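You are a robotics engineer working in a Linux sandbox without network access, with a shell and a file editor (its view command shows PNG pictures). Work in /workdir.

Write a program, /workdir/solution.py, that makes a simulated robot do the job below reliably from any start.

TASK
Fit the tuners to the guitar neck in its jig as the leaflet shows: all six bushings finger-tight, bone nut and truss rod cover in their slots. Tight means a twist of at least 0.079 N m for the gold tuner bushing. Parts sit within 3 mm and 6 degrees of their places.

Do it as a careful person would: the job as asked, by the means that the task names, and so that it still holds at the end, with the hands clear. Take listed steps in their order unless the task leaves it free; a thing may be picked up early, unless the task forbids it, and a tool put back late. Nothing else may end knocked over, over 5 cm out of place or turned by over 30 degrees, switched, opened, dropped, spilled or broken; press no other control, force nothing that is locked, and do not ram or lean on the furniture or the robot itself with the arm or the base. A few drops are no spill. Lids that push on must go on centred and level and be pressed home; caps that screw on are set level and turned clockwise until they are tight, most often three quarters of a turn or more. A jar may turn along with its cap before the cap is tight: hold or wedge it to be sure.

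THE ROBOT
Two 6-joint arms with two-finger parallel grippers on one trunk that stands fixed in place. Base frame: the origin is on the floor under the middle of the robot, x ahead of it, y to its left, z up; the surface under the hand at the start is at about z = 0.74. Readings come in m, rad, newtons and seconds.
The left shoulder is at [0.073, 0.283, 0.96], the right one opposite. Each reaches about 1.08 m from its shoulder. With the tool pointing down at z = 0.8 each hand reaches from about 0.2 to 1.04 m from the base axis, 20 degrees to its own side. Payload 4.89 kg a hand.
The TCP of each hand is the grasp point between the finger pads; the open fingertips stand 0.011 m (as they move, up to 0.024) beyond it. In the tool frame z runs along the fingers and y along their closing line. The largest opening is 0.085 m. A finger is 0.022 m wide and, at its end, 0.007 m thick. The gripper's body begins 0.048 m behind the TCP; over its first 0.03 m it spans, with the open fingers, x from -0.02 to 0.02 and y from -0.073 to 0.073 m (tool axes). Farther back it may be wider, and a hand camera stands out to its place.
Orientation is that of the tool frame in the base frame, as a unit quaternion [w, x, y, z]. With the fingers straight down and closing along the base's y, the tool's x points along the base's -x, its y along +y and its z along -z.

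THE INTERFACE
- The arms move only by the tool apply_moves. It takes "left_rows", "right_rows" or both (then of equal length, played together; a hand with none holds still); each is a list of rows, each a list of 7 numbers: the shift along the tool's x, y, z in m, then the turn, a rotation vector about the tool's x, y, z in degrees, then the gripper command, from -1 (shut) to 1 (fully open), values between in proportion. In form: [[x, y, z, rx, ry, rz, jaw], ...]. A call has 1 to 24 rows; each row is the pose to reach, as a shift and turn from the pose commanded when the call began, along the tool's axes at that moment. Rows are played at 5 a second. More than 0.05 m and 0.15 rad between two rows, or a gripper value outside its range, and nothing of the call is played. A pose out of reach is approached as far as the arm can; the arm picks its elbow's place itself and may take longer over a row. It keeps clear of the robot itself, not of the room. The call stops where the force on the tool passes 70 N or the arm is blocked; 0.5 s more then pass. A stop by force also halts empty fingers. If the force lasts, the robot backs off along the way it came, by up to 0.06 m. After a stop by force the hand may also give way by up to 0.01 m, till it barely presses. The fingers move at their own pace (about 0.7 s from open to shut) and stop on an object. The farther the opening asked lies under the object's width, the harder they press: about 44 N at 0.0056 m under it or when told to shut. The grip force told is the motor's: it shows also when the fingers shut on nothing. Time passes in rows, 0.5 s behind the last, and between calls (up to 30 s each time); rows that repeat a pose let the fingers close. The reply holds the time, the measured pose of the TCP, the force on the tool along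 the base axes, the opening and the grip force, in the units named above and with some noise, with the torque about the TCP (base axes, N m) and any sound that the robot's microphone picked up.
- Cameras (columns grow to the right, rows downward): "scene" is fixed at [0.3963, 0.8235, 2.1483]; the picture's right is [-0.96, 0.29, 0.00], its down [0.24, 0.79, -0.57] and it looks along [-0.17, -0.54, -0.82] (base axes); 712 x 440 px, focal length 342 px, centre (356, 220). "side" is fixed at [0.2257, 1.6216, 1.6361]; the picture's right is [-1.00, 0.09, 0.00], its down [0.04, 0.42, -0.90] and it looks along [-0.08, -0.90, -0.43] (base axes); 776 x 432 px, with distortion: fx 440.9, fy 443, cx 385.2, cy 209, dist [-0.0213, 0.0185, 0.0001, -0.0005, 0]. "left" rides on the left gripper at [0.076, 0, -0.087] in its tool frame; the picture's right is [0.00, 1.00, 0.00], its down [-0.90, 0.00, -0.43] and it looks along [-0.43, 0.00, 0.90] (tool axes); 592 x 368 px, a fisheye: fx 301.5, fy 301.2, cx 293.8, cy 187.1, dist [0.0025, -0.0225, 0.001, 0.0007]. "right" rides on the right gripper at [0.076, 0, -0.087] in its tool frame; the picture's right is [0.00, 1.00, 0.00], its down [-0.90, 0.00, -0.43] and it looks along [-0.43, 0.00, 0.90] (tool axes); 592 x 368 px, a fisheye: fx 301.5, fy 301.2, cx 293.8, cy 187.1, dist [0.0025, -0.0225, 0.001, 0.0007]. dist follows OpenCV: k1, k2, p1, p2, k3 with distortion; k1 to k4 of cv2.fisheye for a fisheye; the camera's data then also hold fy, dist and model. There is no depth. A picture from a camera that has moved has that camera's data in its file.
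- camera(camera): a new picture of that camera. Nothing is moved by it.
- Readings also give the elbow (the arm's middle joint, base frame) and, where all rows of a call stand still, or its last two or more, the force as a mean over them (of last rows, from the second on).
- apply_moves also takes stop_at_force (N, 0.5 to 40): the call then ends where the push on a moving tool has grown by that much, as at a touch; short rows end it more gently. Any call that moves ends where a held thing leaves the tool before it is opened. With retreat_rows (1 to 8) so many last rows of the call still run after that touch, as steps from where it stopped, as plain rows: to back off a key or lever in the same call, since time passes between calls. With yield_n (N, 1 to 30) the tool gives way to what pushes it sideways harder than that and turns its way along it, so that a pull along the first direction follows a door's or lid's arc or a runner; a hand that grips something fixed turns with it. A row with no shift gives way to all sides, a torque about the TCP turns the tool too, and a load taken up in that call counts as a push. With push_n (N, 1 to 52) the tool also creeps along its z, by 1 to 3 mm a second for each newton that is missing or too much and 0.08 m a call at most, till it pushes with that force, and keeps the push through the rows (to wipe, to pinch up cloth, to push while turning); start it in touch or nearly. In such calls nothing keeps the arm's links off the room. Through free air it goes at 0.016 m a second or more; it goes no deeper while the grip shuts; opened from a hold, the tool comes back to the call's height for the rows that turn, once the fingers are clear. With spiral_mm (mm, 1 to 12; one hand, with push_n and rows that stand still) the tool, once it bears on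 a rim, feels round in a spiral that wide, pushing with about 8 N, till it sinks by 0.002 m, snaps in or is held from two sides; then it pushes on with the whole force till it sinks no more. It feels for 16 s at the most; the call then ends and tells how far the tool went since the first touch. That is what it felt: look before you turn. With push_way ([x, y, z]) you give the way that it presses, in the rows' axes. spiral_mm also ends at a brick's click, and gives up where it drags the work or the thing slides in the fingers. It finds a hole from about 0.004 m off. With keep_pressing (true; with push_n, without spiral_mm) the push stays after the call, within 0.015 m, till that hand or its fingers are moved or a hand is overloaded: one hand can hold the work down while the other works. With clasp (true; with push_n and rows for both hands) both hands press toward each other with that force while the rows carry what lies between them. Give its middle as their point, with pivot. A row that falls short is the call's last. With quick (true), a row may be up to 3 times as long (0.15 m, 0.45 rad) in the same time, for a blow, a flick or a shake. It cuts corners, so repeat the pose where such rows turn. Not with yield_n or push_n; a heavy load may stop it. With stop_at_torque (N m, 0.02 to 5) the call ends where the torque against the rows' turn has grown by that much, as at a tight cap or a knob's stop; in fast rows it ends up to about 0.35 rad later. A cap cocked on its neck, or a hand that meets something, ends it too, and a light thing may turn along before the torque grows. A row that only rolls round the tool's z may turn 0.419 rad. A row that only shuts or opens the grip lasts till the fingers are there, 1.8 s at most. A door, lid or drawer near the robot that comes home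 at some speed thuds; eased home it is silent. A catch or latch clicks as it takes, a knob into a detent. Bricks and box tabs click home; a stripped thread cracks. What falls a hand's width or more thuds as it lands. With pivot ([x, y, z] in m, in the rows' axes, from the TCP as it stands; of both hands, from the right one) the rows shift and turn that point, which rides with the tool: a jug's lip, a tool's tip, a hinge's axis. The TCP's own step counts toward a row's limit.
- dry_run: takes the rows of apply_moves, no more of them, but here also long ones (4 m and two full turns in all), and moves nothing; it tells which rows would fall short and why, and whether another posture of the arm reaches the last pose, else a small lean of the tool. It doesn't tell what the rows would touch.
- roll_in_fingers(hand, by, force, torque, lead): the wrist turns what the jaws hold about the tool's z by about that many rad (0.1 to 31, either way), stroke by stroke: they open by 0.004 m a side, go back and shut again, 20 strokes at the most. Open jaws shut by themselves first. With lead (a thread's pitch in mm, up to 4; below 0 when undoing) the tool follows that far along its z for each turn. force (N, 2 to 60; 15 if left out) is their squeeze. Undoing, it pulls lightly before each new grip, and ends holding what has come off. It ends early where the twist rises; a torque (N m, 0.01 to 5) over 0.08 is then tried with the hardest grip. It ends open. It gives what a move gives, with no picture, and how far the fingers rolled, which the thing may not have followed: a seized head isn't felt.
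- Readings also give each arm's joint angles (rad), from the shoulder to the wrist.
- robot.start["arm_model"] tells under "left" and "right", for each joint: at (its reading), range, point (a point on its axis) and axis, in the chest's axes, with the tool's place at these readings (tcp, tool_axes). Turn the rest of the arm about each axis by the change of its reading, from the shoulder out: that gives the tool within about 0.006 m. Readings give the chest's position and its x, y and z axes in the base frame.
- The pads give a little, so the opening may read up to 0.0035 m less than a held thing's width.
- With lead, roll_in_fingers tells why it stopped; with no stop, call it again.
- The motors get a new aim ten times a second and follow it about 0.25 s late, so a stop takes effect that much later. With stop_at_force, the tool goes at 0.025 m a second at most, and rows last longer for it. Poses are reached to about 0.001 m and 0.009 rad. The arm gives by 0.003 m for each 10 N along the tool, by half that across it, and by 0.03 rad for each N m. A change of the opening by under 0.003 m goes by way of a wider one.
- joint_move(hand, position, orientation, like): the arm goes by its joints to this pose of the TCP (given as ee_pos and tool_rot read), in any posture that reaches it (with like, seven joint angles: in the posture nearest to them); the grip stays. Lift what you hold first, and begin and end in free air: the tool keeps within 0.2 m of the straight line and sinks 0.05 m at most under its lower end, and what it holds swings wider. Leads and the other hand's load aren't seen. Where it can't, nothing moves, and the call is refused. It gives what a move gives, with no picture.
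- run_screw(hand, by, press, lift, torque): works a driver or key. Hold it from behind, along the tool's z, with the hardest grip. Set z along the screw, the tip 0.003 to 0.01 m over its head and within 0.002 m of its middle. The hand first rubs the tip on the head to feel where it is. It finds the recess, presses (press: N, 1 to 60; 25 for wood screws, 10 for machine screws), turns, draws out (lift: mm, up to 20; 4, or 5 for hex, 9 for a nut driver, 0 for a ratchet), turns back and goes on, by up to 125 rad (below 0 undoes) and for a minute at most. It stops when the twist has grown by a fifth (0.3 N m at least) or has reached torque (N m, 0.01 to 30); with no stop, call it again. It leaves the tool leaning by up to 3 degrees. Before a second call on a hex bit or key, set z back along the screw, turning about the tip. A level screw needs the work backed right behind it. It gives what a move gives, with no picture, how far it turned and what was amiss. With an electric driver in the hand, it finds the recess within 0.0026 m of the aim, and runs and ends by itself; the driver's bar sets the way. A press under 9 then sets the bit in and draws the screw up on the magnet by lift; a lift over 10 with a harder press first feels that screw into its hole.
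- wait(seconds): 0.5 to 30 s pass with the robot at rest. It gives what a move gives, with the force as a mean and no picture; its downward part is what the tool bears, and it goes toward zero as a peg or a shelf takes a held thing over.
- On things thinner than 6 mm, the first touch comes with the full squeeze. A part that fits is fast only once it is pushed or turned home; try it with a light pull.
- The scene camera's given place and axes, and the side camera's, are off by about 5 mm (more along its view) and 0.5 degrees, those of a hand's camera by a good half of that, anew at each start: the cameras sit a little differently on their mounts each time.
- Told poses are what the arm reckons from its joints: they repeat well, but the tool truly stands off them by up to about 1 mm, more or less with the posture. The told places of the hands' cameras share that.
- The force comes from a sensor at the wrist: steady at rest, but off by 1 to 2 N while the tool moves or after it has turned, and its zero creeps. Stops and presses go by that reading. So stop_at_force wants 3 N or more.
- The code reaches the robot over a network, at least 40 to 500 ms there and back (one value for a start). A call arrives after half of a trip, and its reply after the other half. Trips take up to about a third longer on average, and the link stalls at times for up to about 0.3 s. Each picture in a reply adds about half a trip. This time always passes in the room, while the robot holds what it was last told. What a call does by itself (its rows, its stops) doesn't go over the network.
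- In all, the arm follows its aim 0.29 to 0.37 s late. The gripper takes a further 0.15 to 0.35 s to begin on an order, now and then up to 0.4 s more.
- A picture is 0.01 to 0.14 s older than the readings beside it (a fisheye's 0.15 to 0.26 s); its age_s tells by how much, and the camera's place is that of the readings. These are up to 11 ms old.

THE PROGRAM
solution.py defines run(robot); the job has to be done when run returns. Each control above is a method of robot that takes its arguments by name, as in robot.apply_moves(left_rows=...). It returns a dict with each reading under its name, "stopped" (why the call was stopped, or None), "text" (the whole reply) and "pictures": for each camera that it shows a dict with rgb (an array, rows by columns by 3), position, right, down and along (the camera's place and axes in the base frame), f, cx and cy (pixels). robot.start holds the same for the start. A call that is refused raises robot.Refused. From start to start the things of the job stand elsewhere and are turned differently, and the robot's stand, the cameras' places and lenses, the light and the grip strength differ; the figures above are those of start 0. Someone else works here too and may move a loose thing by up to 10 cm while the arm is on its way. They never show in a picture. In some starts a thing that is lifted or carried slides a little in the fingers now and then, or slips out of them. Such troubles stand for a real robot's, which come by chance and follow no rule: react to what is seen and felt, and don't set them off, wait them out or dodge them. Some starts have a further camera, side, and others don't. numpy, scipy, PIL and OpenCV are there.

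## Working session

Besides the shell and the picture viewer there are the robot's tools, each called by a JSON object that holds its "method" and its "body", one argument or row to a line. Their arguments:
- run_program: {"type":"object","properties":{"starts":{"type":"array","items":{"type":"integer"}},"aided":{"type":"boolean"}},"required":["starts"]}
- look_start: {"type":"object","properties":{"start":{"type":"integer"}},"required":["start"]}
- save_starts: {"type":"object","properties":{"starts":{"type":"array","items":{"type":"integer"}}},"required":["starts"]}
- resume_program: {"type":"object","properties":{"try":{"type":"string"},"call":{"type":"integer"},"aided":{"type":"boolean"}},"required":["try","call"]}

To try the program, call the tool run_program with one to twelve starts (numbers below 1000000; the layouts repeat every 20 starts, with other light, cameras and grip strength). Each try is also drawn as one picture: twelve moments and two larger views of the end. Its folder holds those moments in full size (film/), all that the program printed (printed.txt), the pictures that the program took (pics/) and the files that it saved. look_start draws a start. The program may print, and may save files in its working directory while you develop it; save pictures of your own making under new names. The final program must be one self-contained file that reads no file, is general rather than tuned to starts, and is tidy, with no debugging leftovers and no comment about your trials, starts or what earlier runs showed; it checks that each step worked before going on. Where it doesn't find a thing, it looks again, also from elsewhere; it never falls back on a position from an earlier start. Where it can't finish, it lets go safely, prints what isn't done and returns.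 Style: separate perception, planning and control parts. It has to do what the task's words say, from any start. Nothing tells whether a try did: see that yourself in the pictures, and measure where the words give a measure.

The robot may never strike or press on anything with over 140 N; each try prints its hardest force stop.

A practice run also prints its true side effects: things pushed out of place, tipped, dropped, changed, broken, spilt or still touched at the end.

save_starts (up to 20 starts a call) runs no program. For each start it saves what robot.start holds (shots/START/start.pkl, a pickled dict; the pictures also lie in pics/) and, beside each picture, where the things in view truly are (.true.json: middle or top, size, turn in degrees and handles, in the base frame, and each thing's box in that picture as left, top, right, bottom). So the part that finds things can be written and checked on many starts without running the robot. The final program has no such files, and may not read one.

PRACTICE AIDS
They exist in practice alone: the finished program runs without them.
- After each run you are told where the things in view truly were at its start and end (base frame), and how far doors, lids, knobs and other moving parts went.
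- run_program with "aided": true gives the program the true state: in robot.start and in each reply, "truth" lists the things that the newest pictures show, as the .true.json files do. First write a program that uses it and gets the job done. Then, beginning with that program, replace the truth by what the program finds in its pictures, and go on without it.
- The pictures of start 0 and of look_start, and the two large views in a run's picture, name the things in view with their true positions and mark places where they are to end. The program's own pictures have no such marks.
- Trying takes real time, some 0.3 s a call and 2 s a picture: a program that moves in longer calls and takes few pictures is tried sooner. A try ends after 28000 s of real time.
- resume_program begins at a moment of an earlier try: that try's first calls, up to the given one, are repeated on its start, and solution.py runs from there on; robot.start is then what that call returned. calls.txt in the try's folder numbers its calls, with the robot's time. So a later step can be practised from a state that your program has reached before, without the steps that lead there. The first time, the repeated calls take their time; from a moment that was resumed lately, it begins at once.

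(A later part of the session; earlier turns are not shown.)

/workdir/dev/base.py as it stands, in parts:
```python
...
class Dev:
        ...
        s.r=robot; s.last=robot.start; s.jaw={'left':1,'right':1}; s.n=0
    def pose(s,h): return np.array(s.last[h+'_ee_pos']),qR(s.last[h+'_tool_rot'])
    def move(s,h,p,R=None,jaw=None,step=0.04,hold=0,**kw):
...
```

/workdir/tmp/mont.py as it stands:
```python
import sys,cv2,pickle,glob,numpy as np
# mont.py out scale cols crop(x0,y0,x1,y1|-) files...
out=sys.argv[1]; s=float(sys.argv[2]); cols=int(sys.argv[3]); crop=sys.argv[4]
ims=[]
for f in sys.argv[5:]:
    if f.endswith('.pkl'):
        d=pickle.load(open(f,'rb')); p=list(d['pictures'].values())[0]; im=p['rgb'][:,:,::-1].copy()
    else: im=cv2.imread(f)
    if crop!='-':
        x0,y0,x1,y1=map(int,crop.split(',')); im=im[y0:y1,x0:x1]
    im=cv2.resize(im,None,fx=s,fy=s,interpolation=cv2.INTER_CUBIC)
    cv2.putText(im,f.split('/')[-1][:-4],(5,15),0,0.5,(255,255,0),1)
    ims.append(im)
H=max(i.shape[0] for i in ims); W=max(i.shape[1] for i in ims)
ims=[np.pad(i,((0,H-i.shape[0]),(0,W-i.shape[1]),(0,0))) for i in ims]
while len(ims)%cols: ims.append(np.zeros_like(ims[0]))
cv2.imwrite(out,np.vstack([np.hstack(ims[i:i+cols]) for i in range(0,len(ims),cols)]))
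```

View /workdir/tmp/a.png

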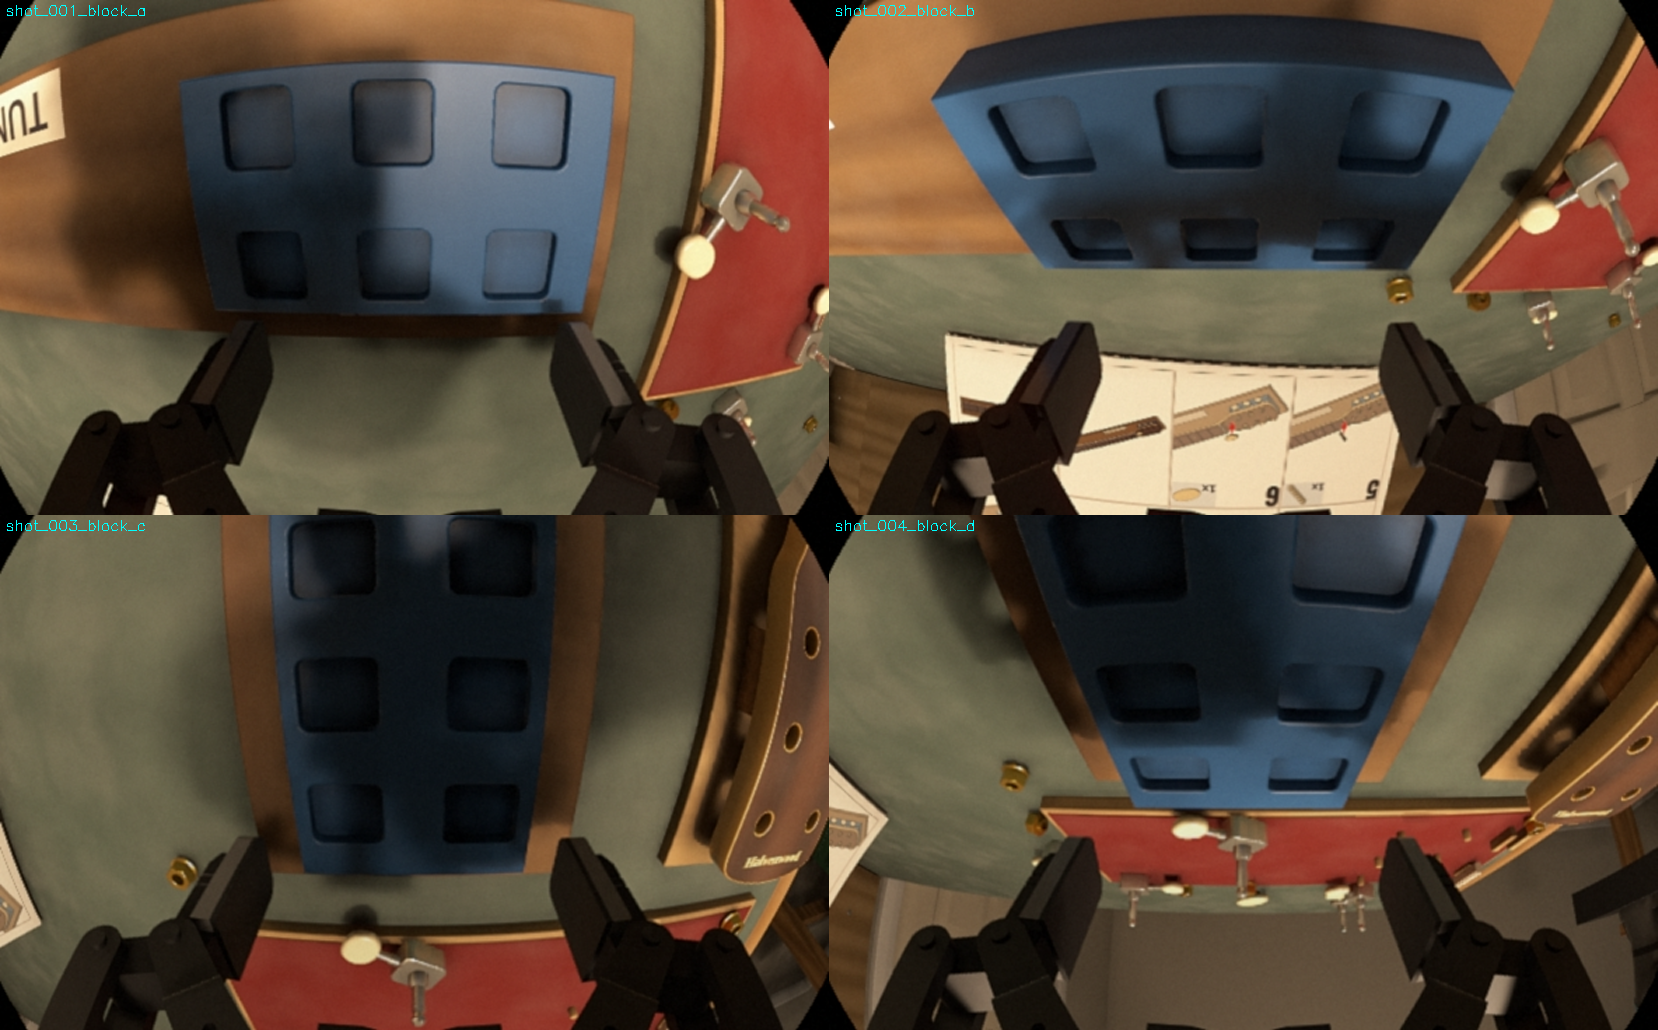

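View /workdir/tmp/b.png

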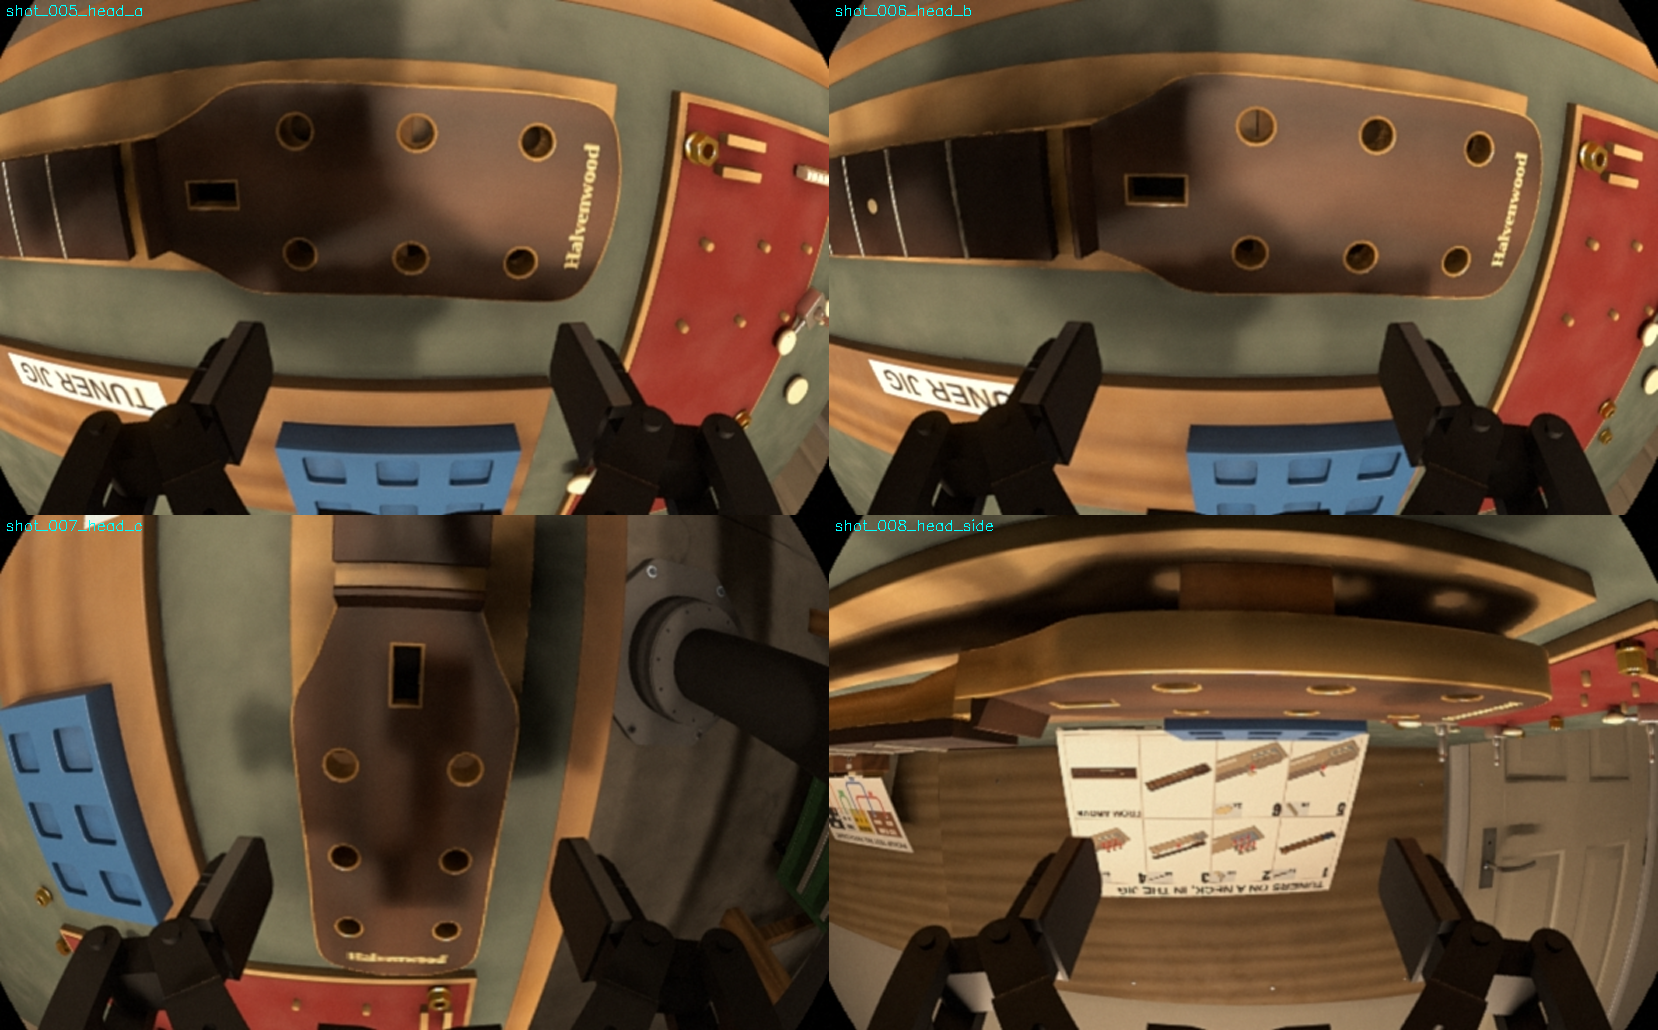

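View /workdir/tmp/c.png

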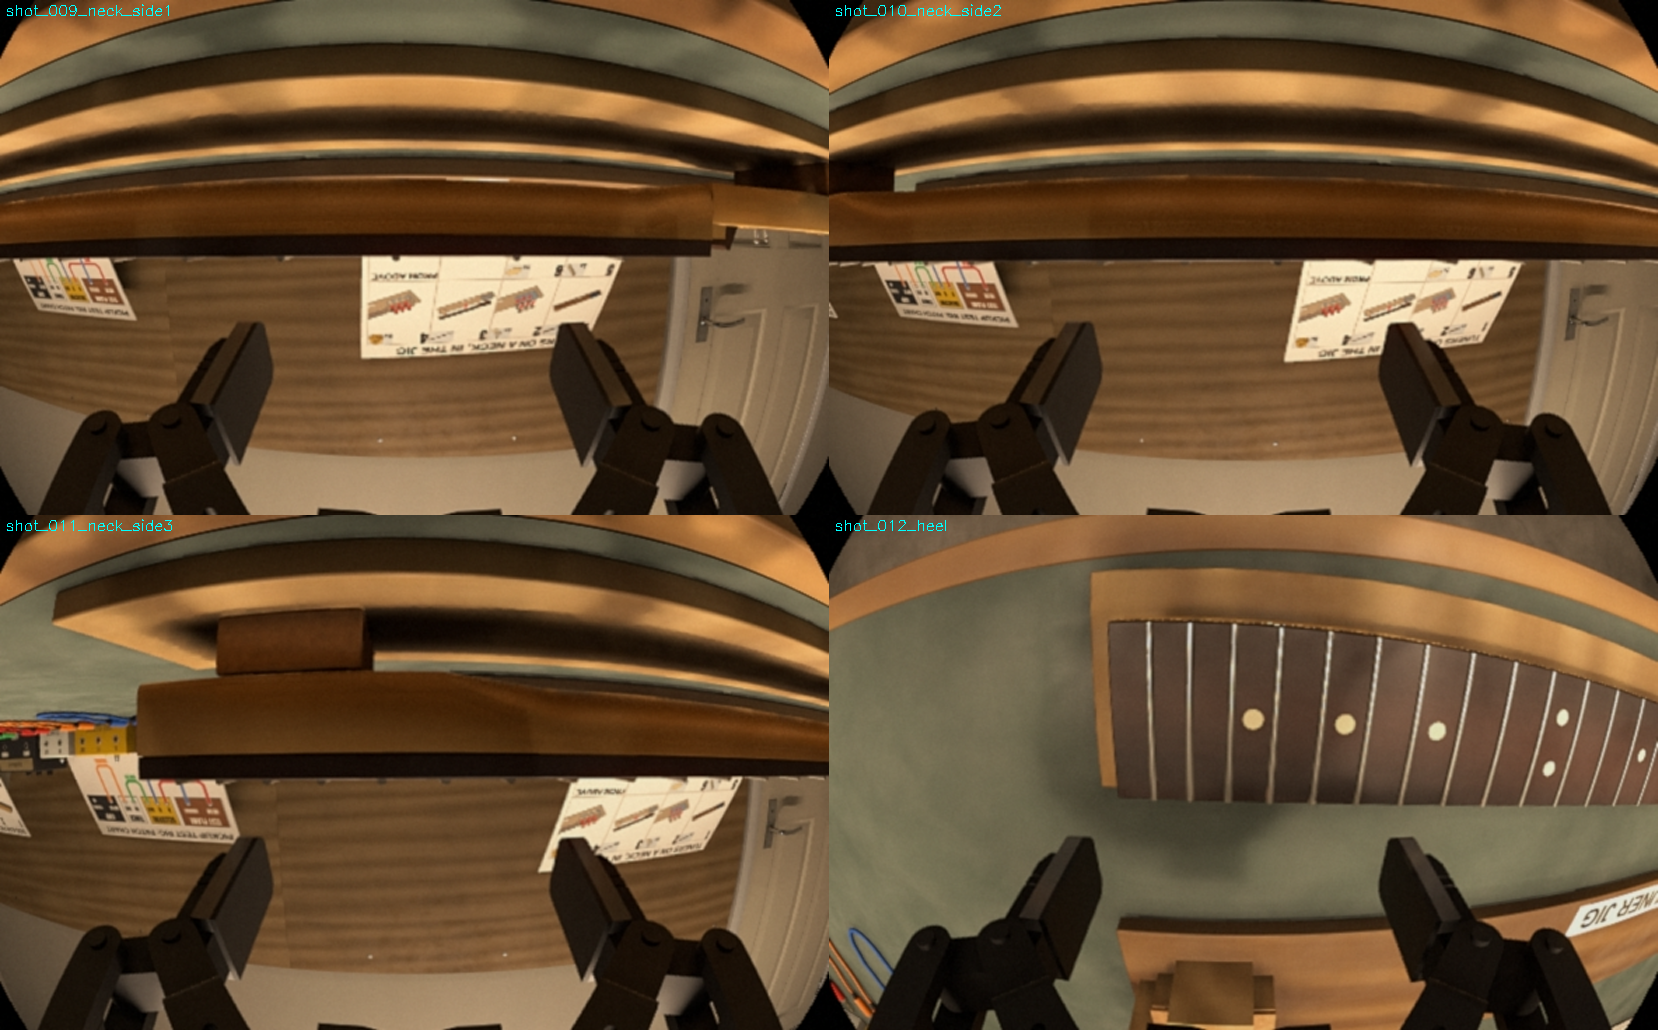

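View /workdir/tmp/d.png

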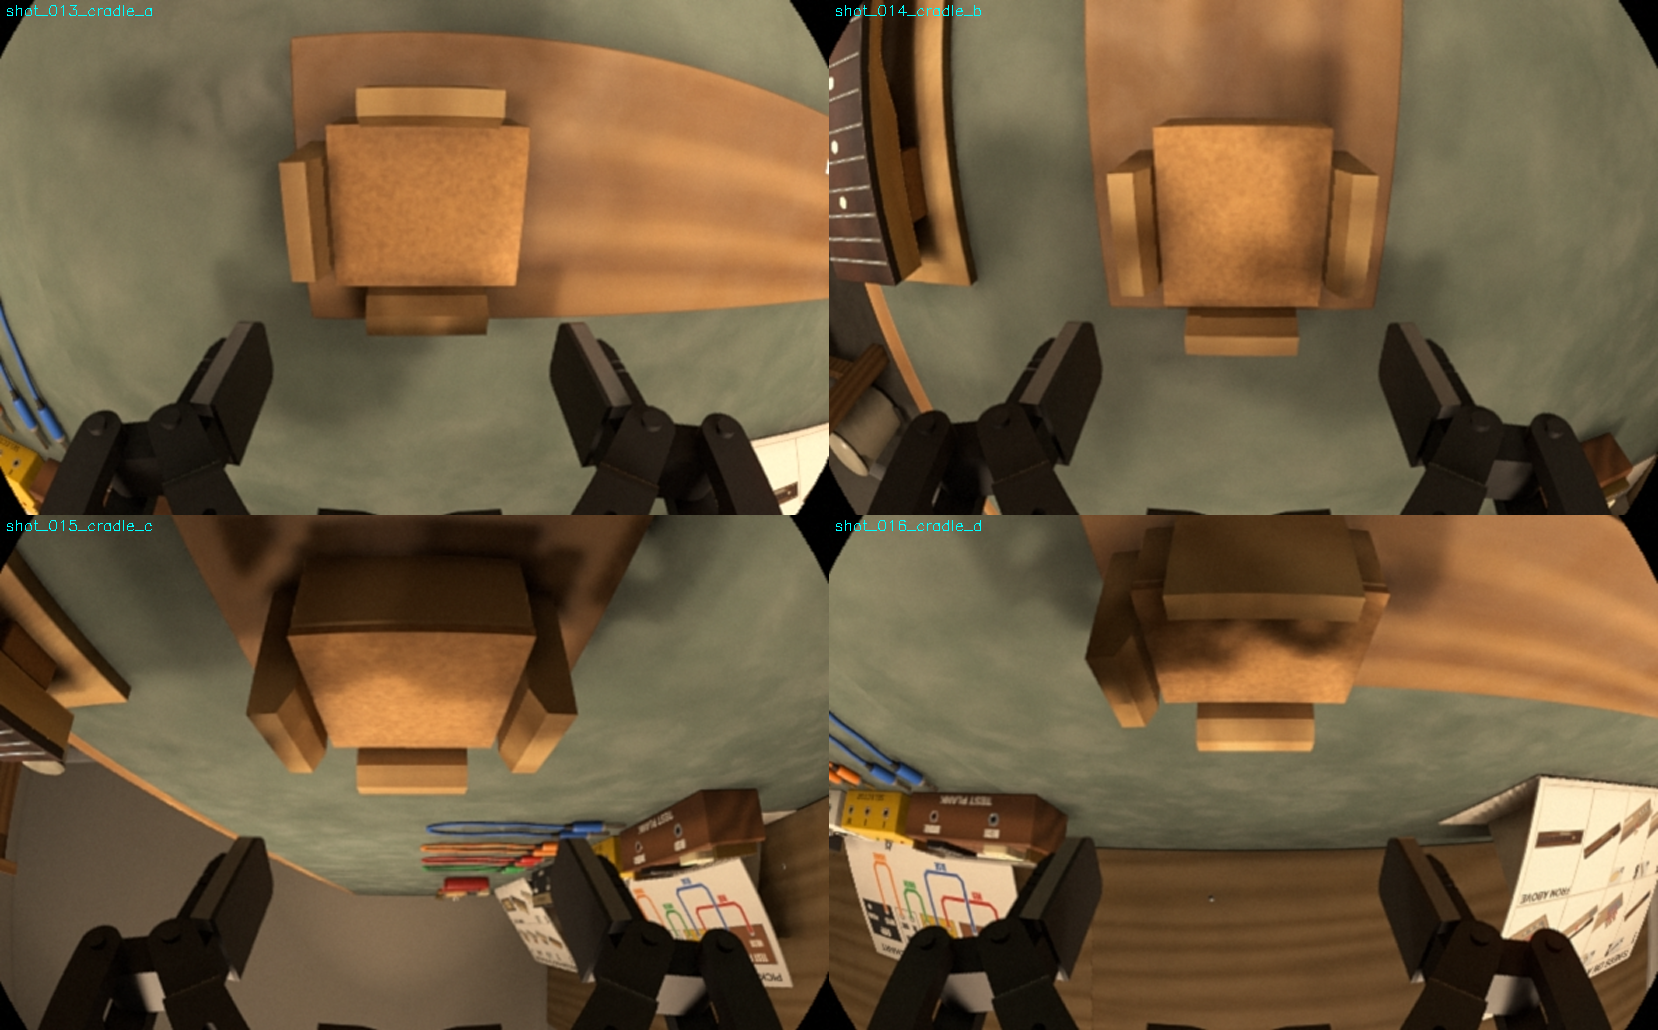

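```bash
cd /workdir; D=runs/004_start0; python3 tmp/mont.py tmp/a.png 2.4 2 120,0,470,230 $D/shot_01[7-9]*.pkl $D/shot_020*.pkl;  python3 tmp/mont.py tmp/b.png 2.4 2 120,0,470,230 $D/shot_02[1-4]*.pkl; python3 tmp/mont.py tmp/c.png 2.4 2 120,0,470,230 $D/shot_02[6-9]*.pkl
```

```text
(no output)
```

View /workdir/tmp/a.png

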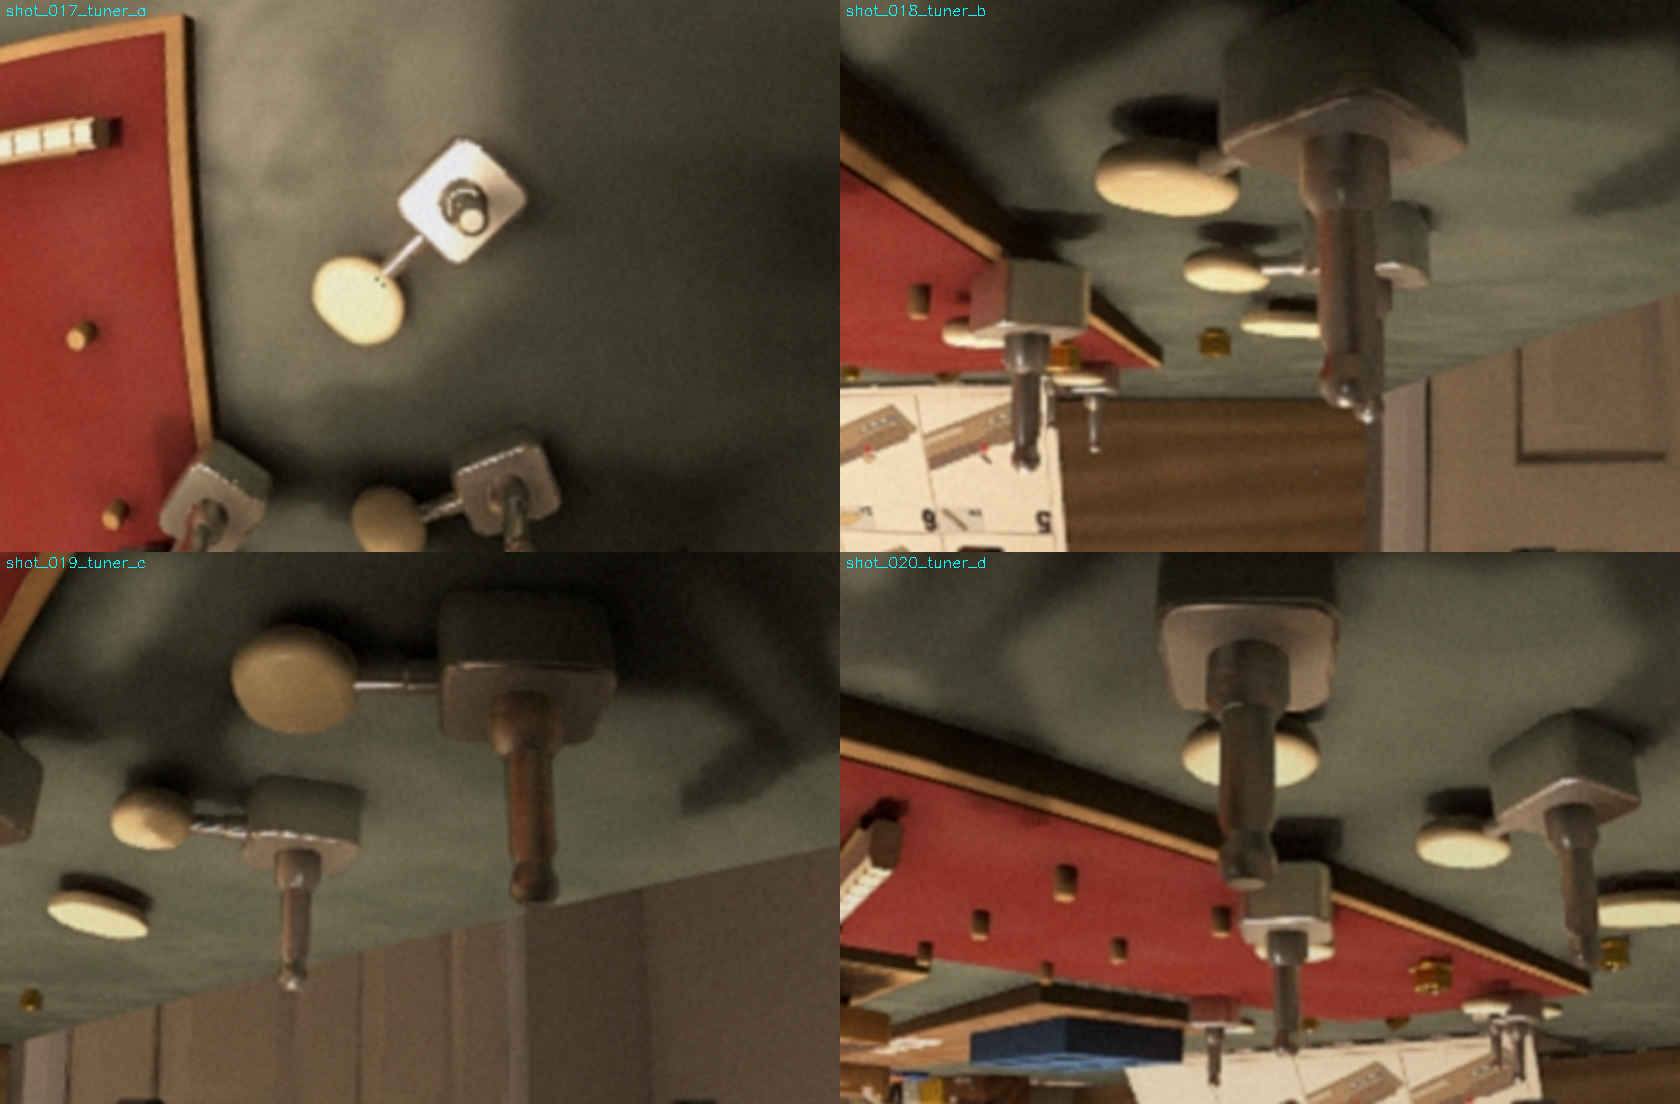

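View /workdir/tmp/b.png

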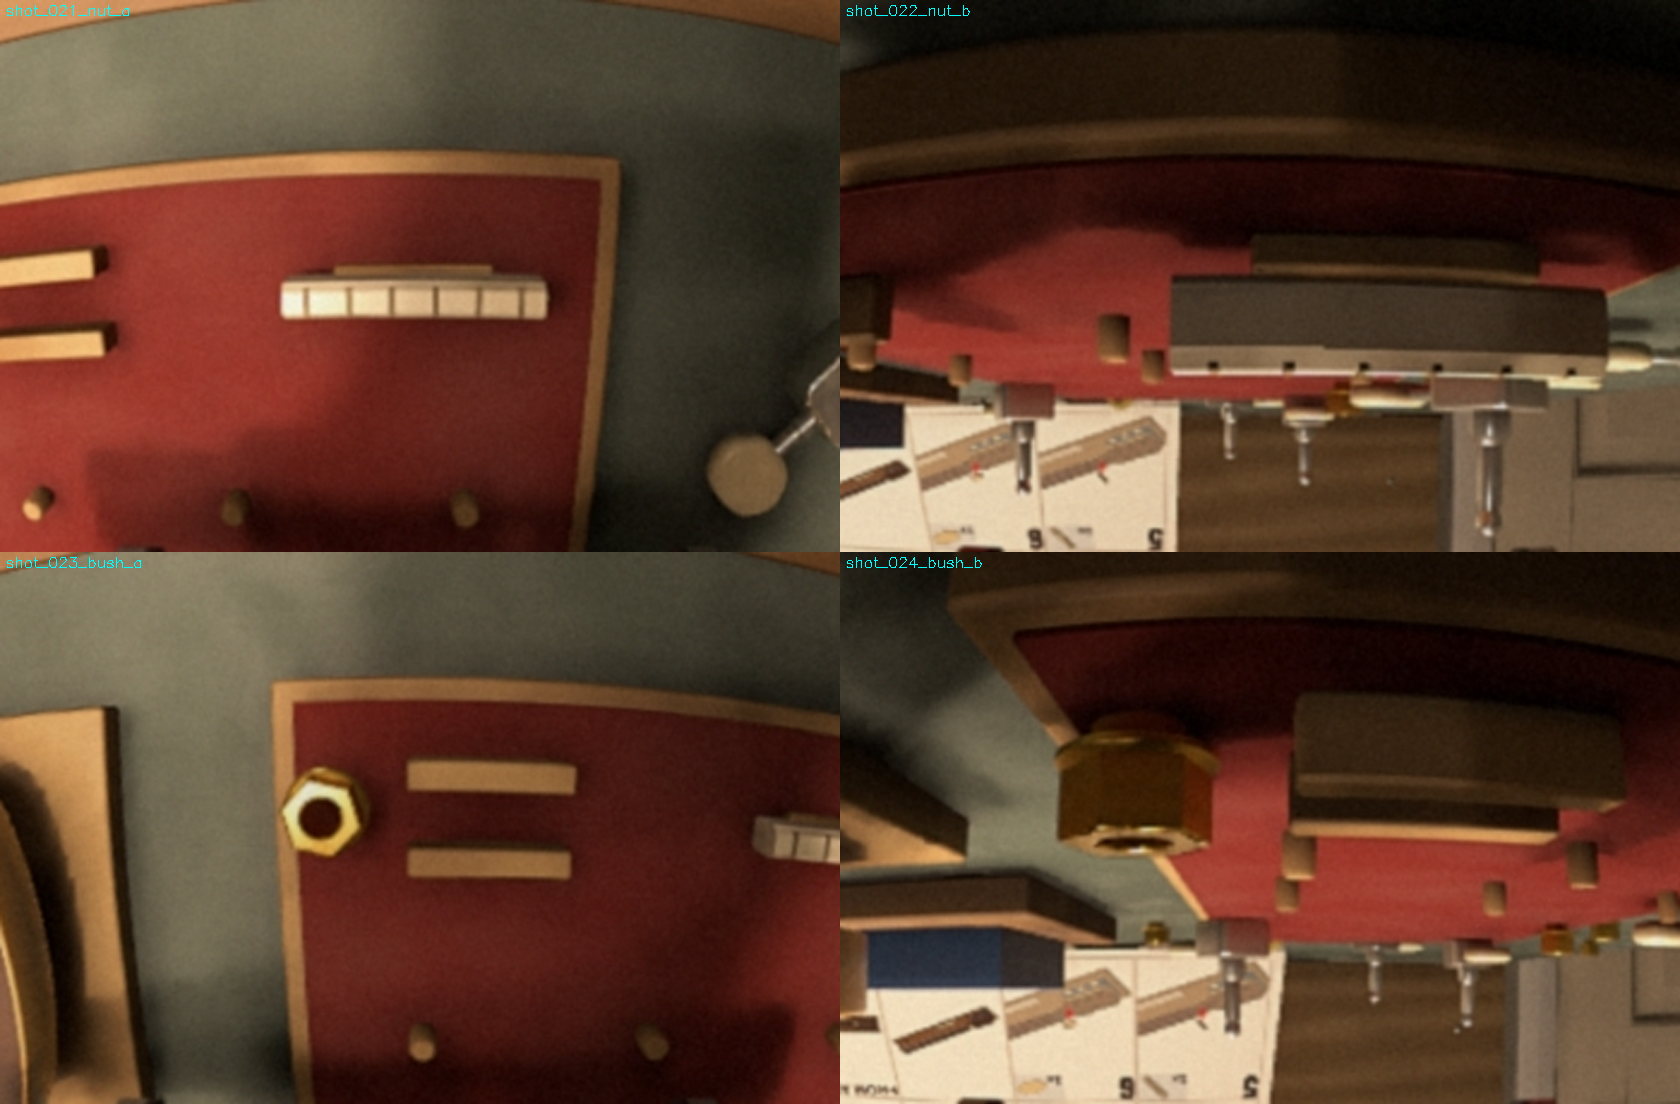

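View /workdir/tmp/c.png

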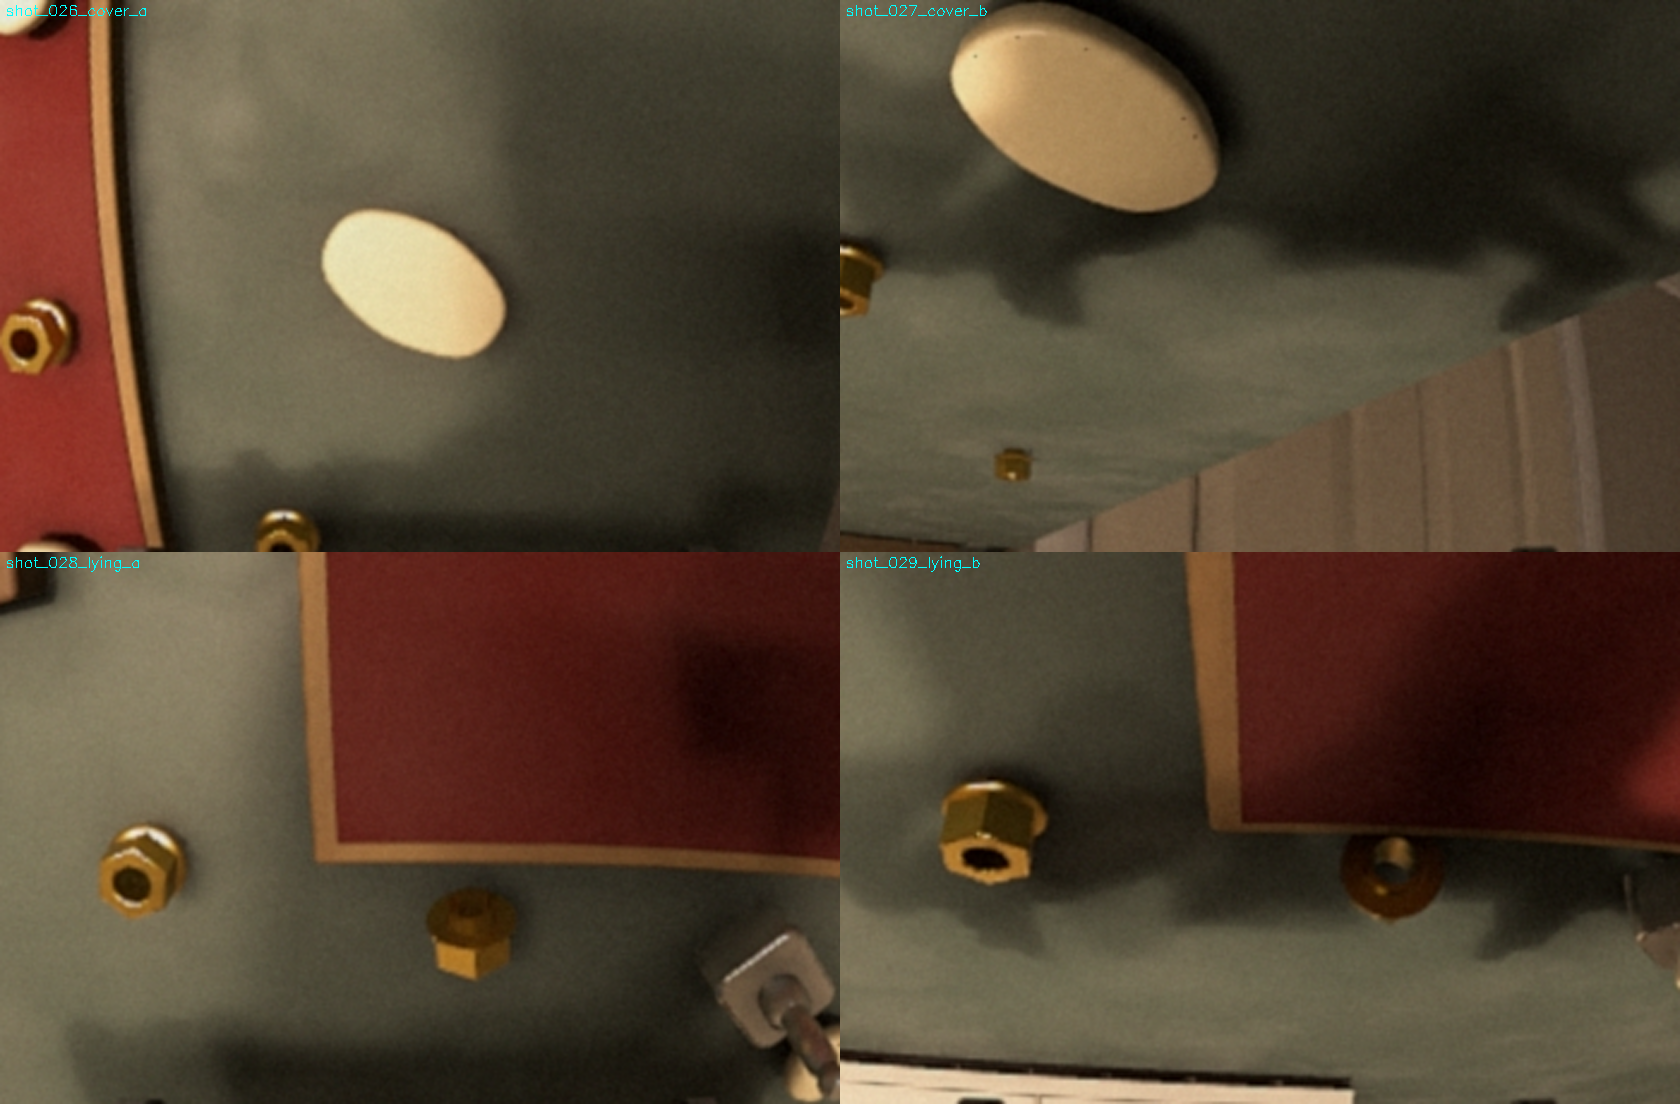

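```bash
cd /workdir; cat > dev/cam.py <<'E'
import numpy as np, cv2, pickle, glob
from scipy.spatial.transform import Rotation as Rot
from scipy.optimize import least_squares
def qR(q): return Rot.from_quat([q[1],q[2],q[3],q[0]]).as_matrix()
class V:
    def __init__(s,pic,corr=None):
        s.pic=pic; s.rgb=pic['rgb']
        R=np.c_[pic['right'],pic['down'],pic['along']]
        u,_,vt=np.linalg.svd(R); s.R0=u@vt; s.p0=np.array(pic['position'],float)
        s.set(np.zeros(6) if corr is None else corr)
    def set(s,c):
        s.p=s.p0+s.R0@c[:3]; s.R=s.R0@Rot.from_rotvec(c[3:6]).as_matrix(); return s
    def proj(s,P):
        q=(np.asarray(P,float)-s.p)@s.R; k=s.pic['dist']
        r=np.hypot(q[...,0],q[...,1])+1e-12; t=np.arctan2(r,q[...,2]); t2=t*t
        d=t*(1+t2*(k[0]+t2*(k[1]+t2*(k[2]+t2*k[3]))))/r
        return np.stack([s.pic['f']*d*q[...,0]+s.pic['cx'],s.pic['fy']*d*q[...,1]+s.pic['cy']],-1)
    def ray(s,uv):
        uv=np.asarray(uv,float); x=(uv[...,0]-s.pic['cx'])/s.pic['f']; y=(uv[...,1]-s.pic['cy'])/s.pic['fy']
        d=np.hypot(x,y)+1e-12; t=d.copy(); k=s.pic['dist']
        for _ in range(10):
            t2=t*t; t=d/(1+t2*(k[0]+t2*(k[1]+t2*(k[2]+t2*k[3]))))
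        return np.stack([np.sin(t)*x/d,np.sin(t)*y/d,np.cos(t)],-1)@s.R.T
    def hit(s,uv,z):
        r=s.ray(uv); return s.p+r*((z-s.p[2])/r[...,2])[...,None]
    def plane(s,o,ex,ey,w,h,res):
        a=(np.arange(int(w/res))-int(w/res)//2)*res; b=(np.arange(int(h/res))-int(h/res)//2)*res
        P=np.asarray(o)+a[None,:,None]*np.asarray(ex,float)+b[:,None,None]*np.asarray(ey,float)
        uv=s.proj(P).astype(np.float32)
        return cv2.remap(s.rgb,uv[...,0],uv[...,1],cv2.INTER_CUBIC)
def load(f,corr=None):
    d=pickle.load(open(f,'rb')); h,p=list(d['pictures'].items())[0]
    v=V(p,corr); v.d=d; v.h=h; v.tp=np.array(d[h+'_ee_pos']); v.tR=qR(d[h+'_tool_rot']); return v
def grid(im,res,step=0.01,gain=1.0):
    im=np.clip(255*(im/255.)**gain,0,255).astype(np.uint8)[:,:,::-1].copy(); H,W=im.shape[:2]; o=im.copy()
    n=step/res
    for k in range(-40,41):
        x=int(round(W//2+k*n)); y=int(round(H//2+k*n))
        if 0<=x<W: cv2.line(o,(x,0),(x,H),(255,255,0),1); cv2.putText(im,str(int(round(k*step*1000))),(x+2,12),0,0.4,(255,255,255),1)
        if 0<=y<H: cv2.line(o,(0,y),(W,y),(255,255,0),1); cv2.putText(im,str(int(round(k*step*1000))),(2,y-2),0,0.4,(255,255,255),1)
    return cv2.addWeighted(im,0.8,o,0.2,0)
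E
cat > tmp/m1.py <<'E'
import sys; sys.path.insert(0,'dev')
from cam import *
np.set_printoptions(precision=4,suppress=True,linewidth=150)
D='runs/004_start0/'
for f in sorted(glob.glob(D+'shot*.pkl'))[::3]:
    v=load(f); print(f[-22:],v.tR.T@(v.p0-v.tp), (v.tR.T@v.R0).ravel(), v.d[v.h+'_tool_rot'])
print(load(sorted(glob.glob(D+'shot*.pkl'))[2]).pic['right'])
E
python3 tmp/m1.py
```

```text
Traceback (most recent call last):
  File "/workdir/tmp/m1.py", line 6, in <module>
    v=load(f); print(f[-22:],v.tR.T@(v.p0-v.tp), (v.tR.T@v.R0).ravel(), v.d[v.h+'_tool_rot'])
  File "/workdir/dev/cam.py", line 33, in load
    v=V(p,corr); v.d=d; v.h=h; v.tp=np.array(d[h+'_ee_pos']); v.tR=qR(d[h+'_tool_rot']); return v
                                             ~^^^^^^^^^^^^^
KeyError: 'right_ee_pos'
```

```bash
cd /workdir; python3 - <<'E'
import pickle,glob
d=pickle.load(open('runs/004_start0/shot_003_block_c.pkl','rb'))
for k,v in d.items():
    if k=='pictures':
        for c,p in v.items(): print(c,{a:(b if a!='rgb' else b.shape) for a,b in p.items()})
    else: print(k,str(v)[:300])
E
```

```text
stopped None
text taken
taken 
truth [{'name': 'maple guitar neck', 'centre': [0.624, -0.249, 0.776], 'size': [0.642, 0.075, 0.025], 'yaw': -92.0, 'tilt': 0, 'foot_top_z': [0.764, 0.789]}, {'name': 'tuner', 'centre': [0.641, 0.307, 0.76], 'size': [0.02, 0.048, 0.04], 'yaw': 45.0, 'tilt': 0, 'foot_top_z': [0.74, 0.78]}, {'name': 'tuner'
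right {'position': array([ 0.7992, -0.036 ,  0.8857]), 'right': array([-1.    ,  0.0073, -0.0028]), 'down': array([0.0053, 0.9004, 0.435 ]), 'along': array([ 0.0056,  0.435 , -0.9004]), 'f': 301.5, 'cx': 293.8, 'cy': 187.1, 'fy': 301.2, 'dist': array([ 0.0025, -0.0225,  0.001 ,  0.0007]), 'model': 'fisheye', 'age_s': 0.185, 'rgb': (368, 592, 3)}
```

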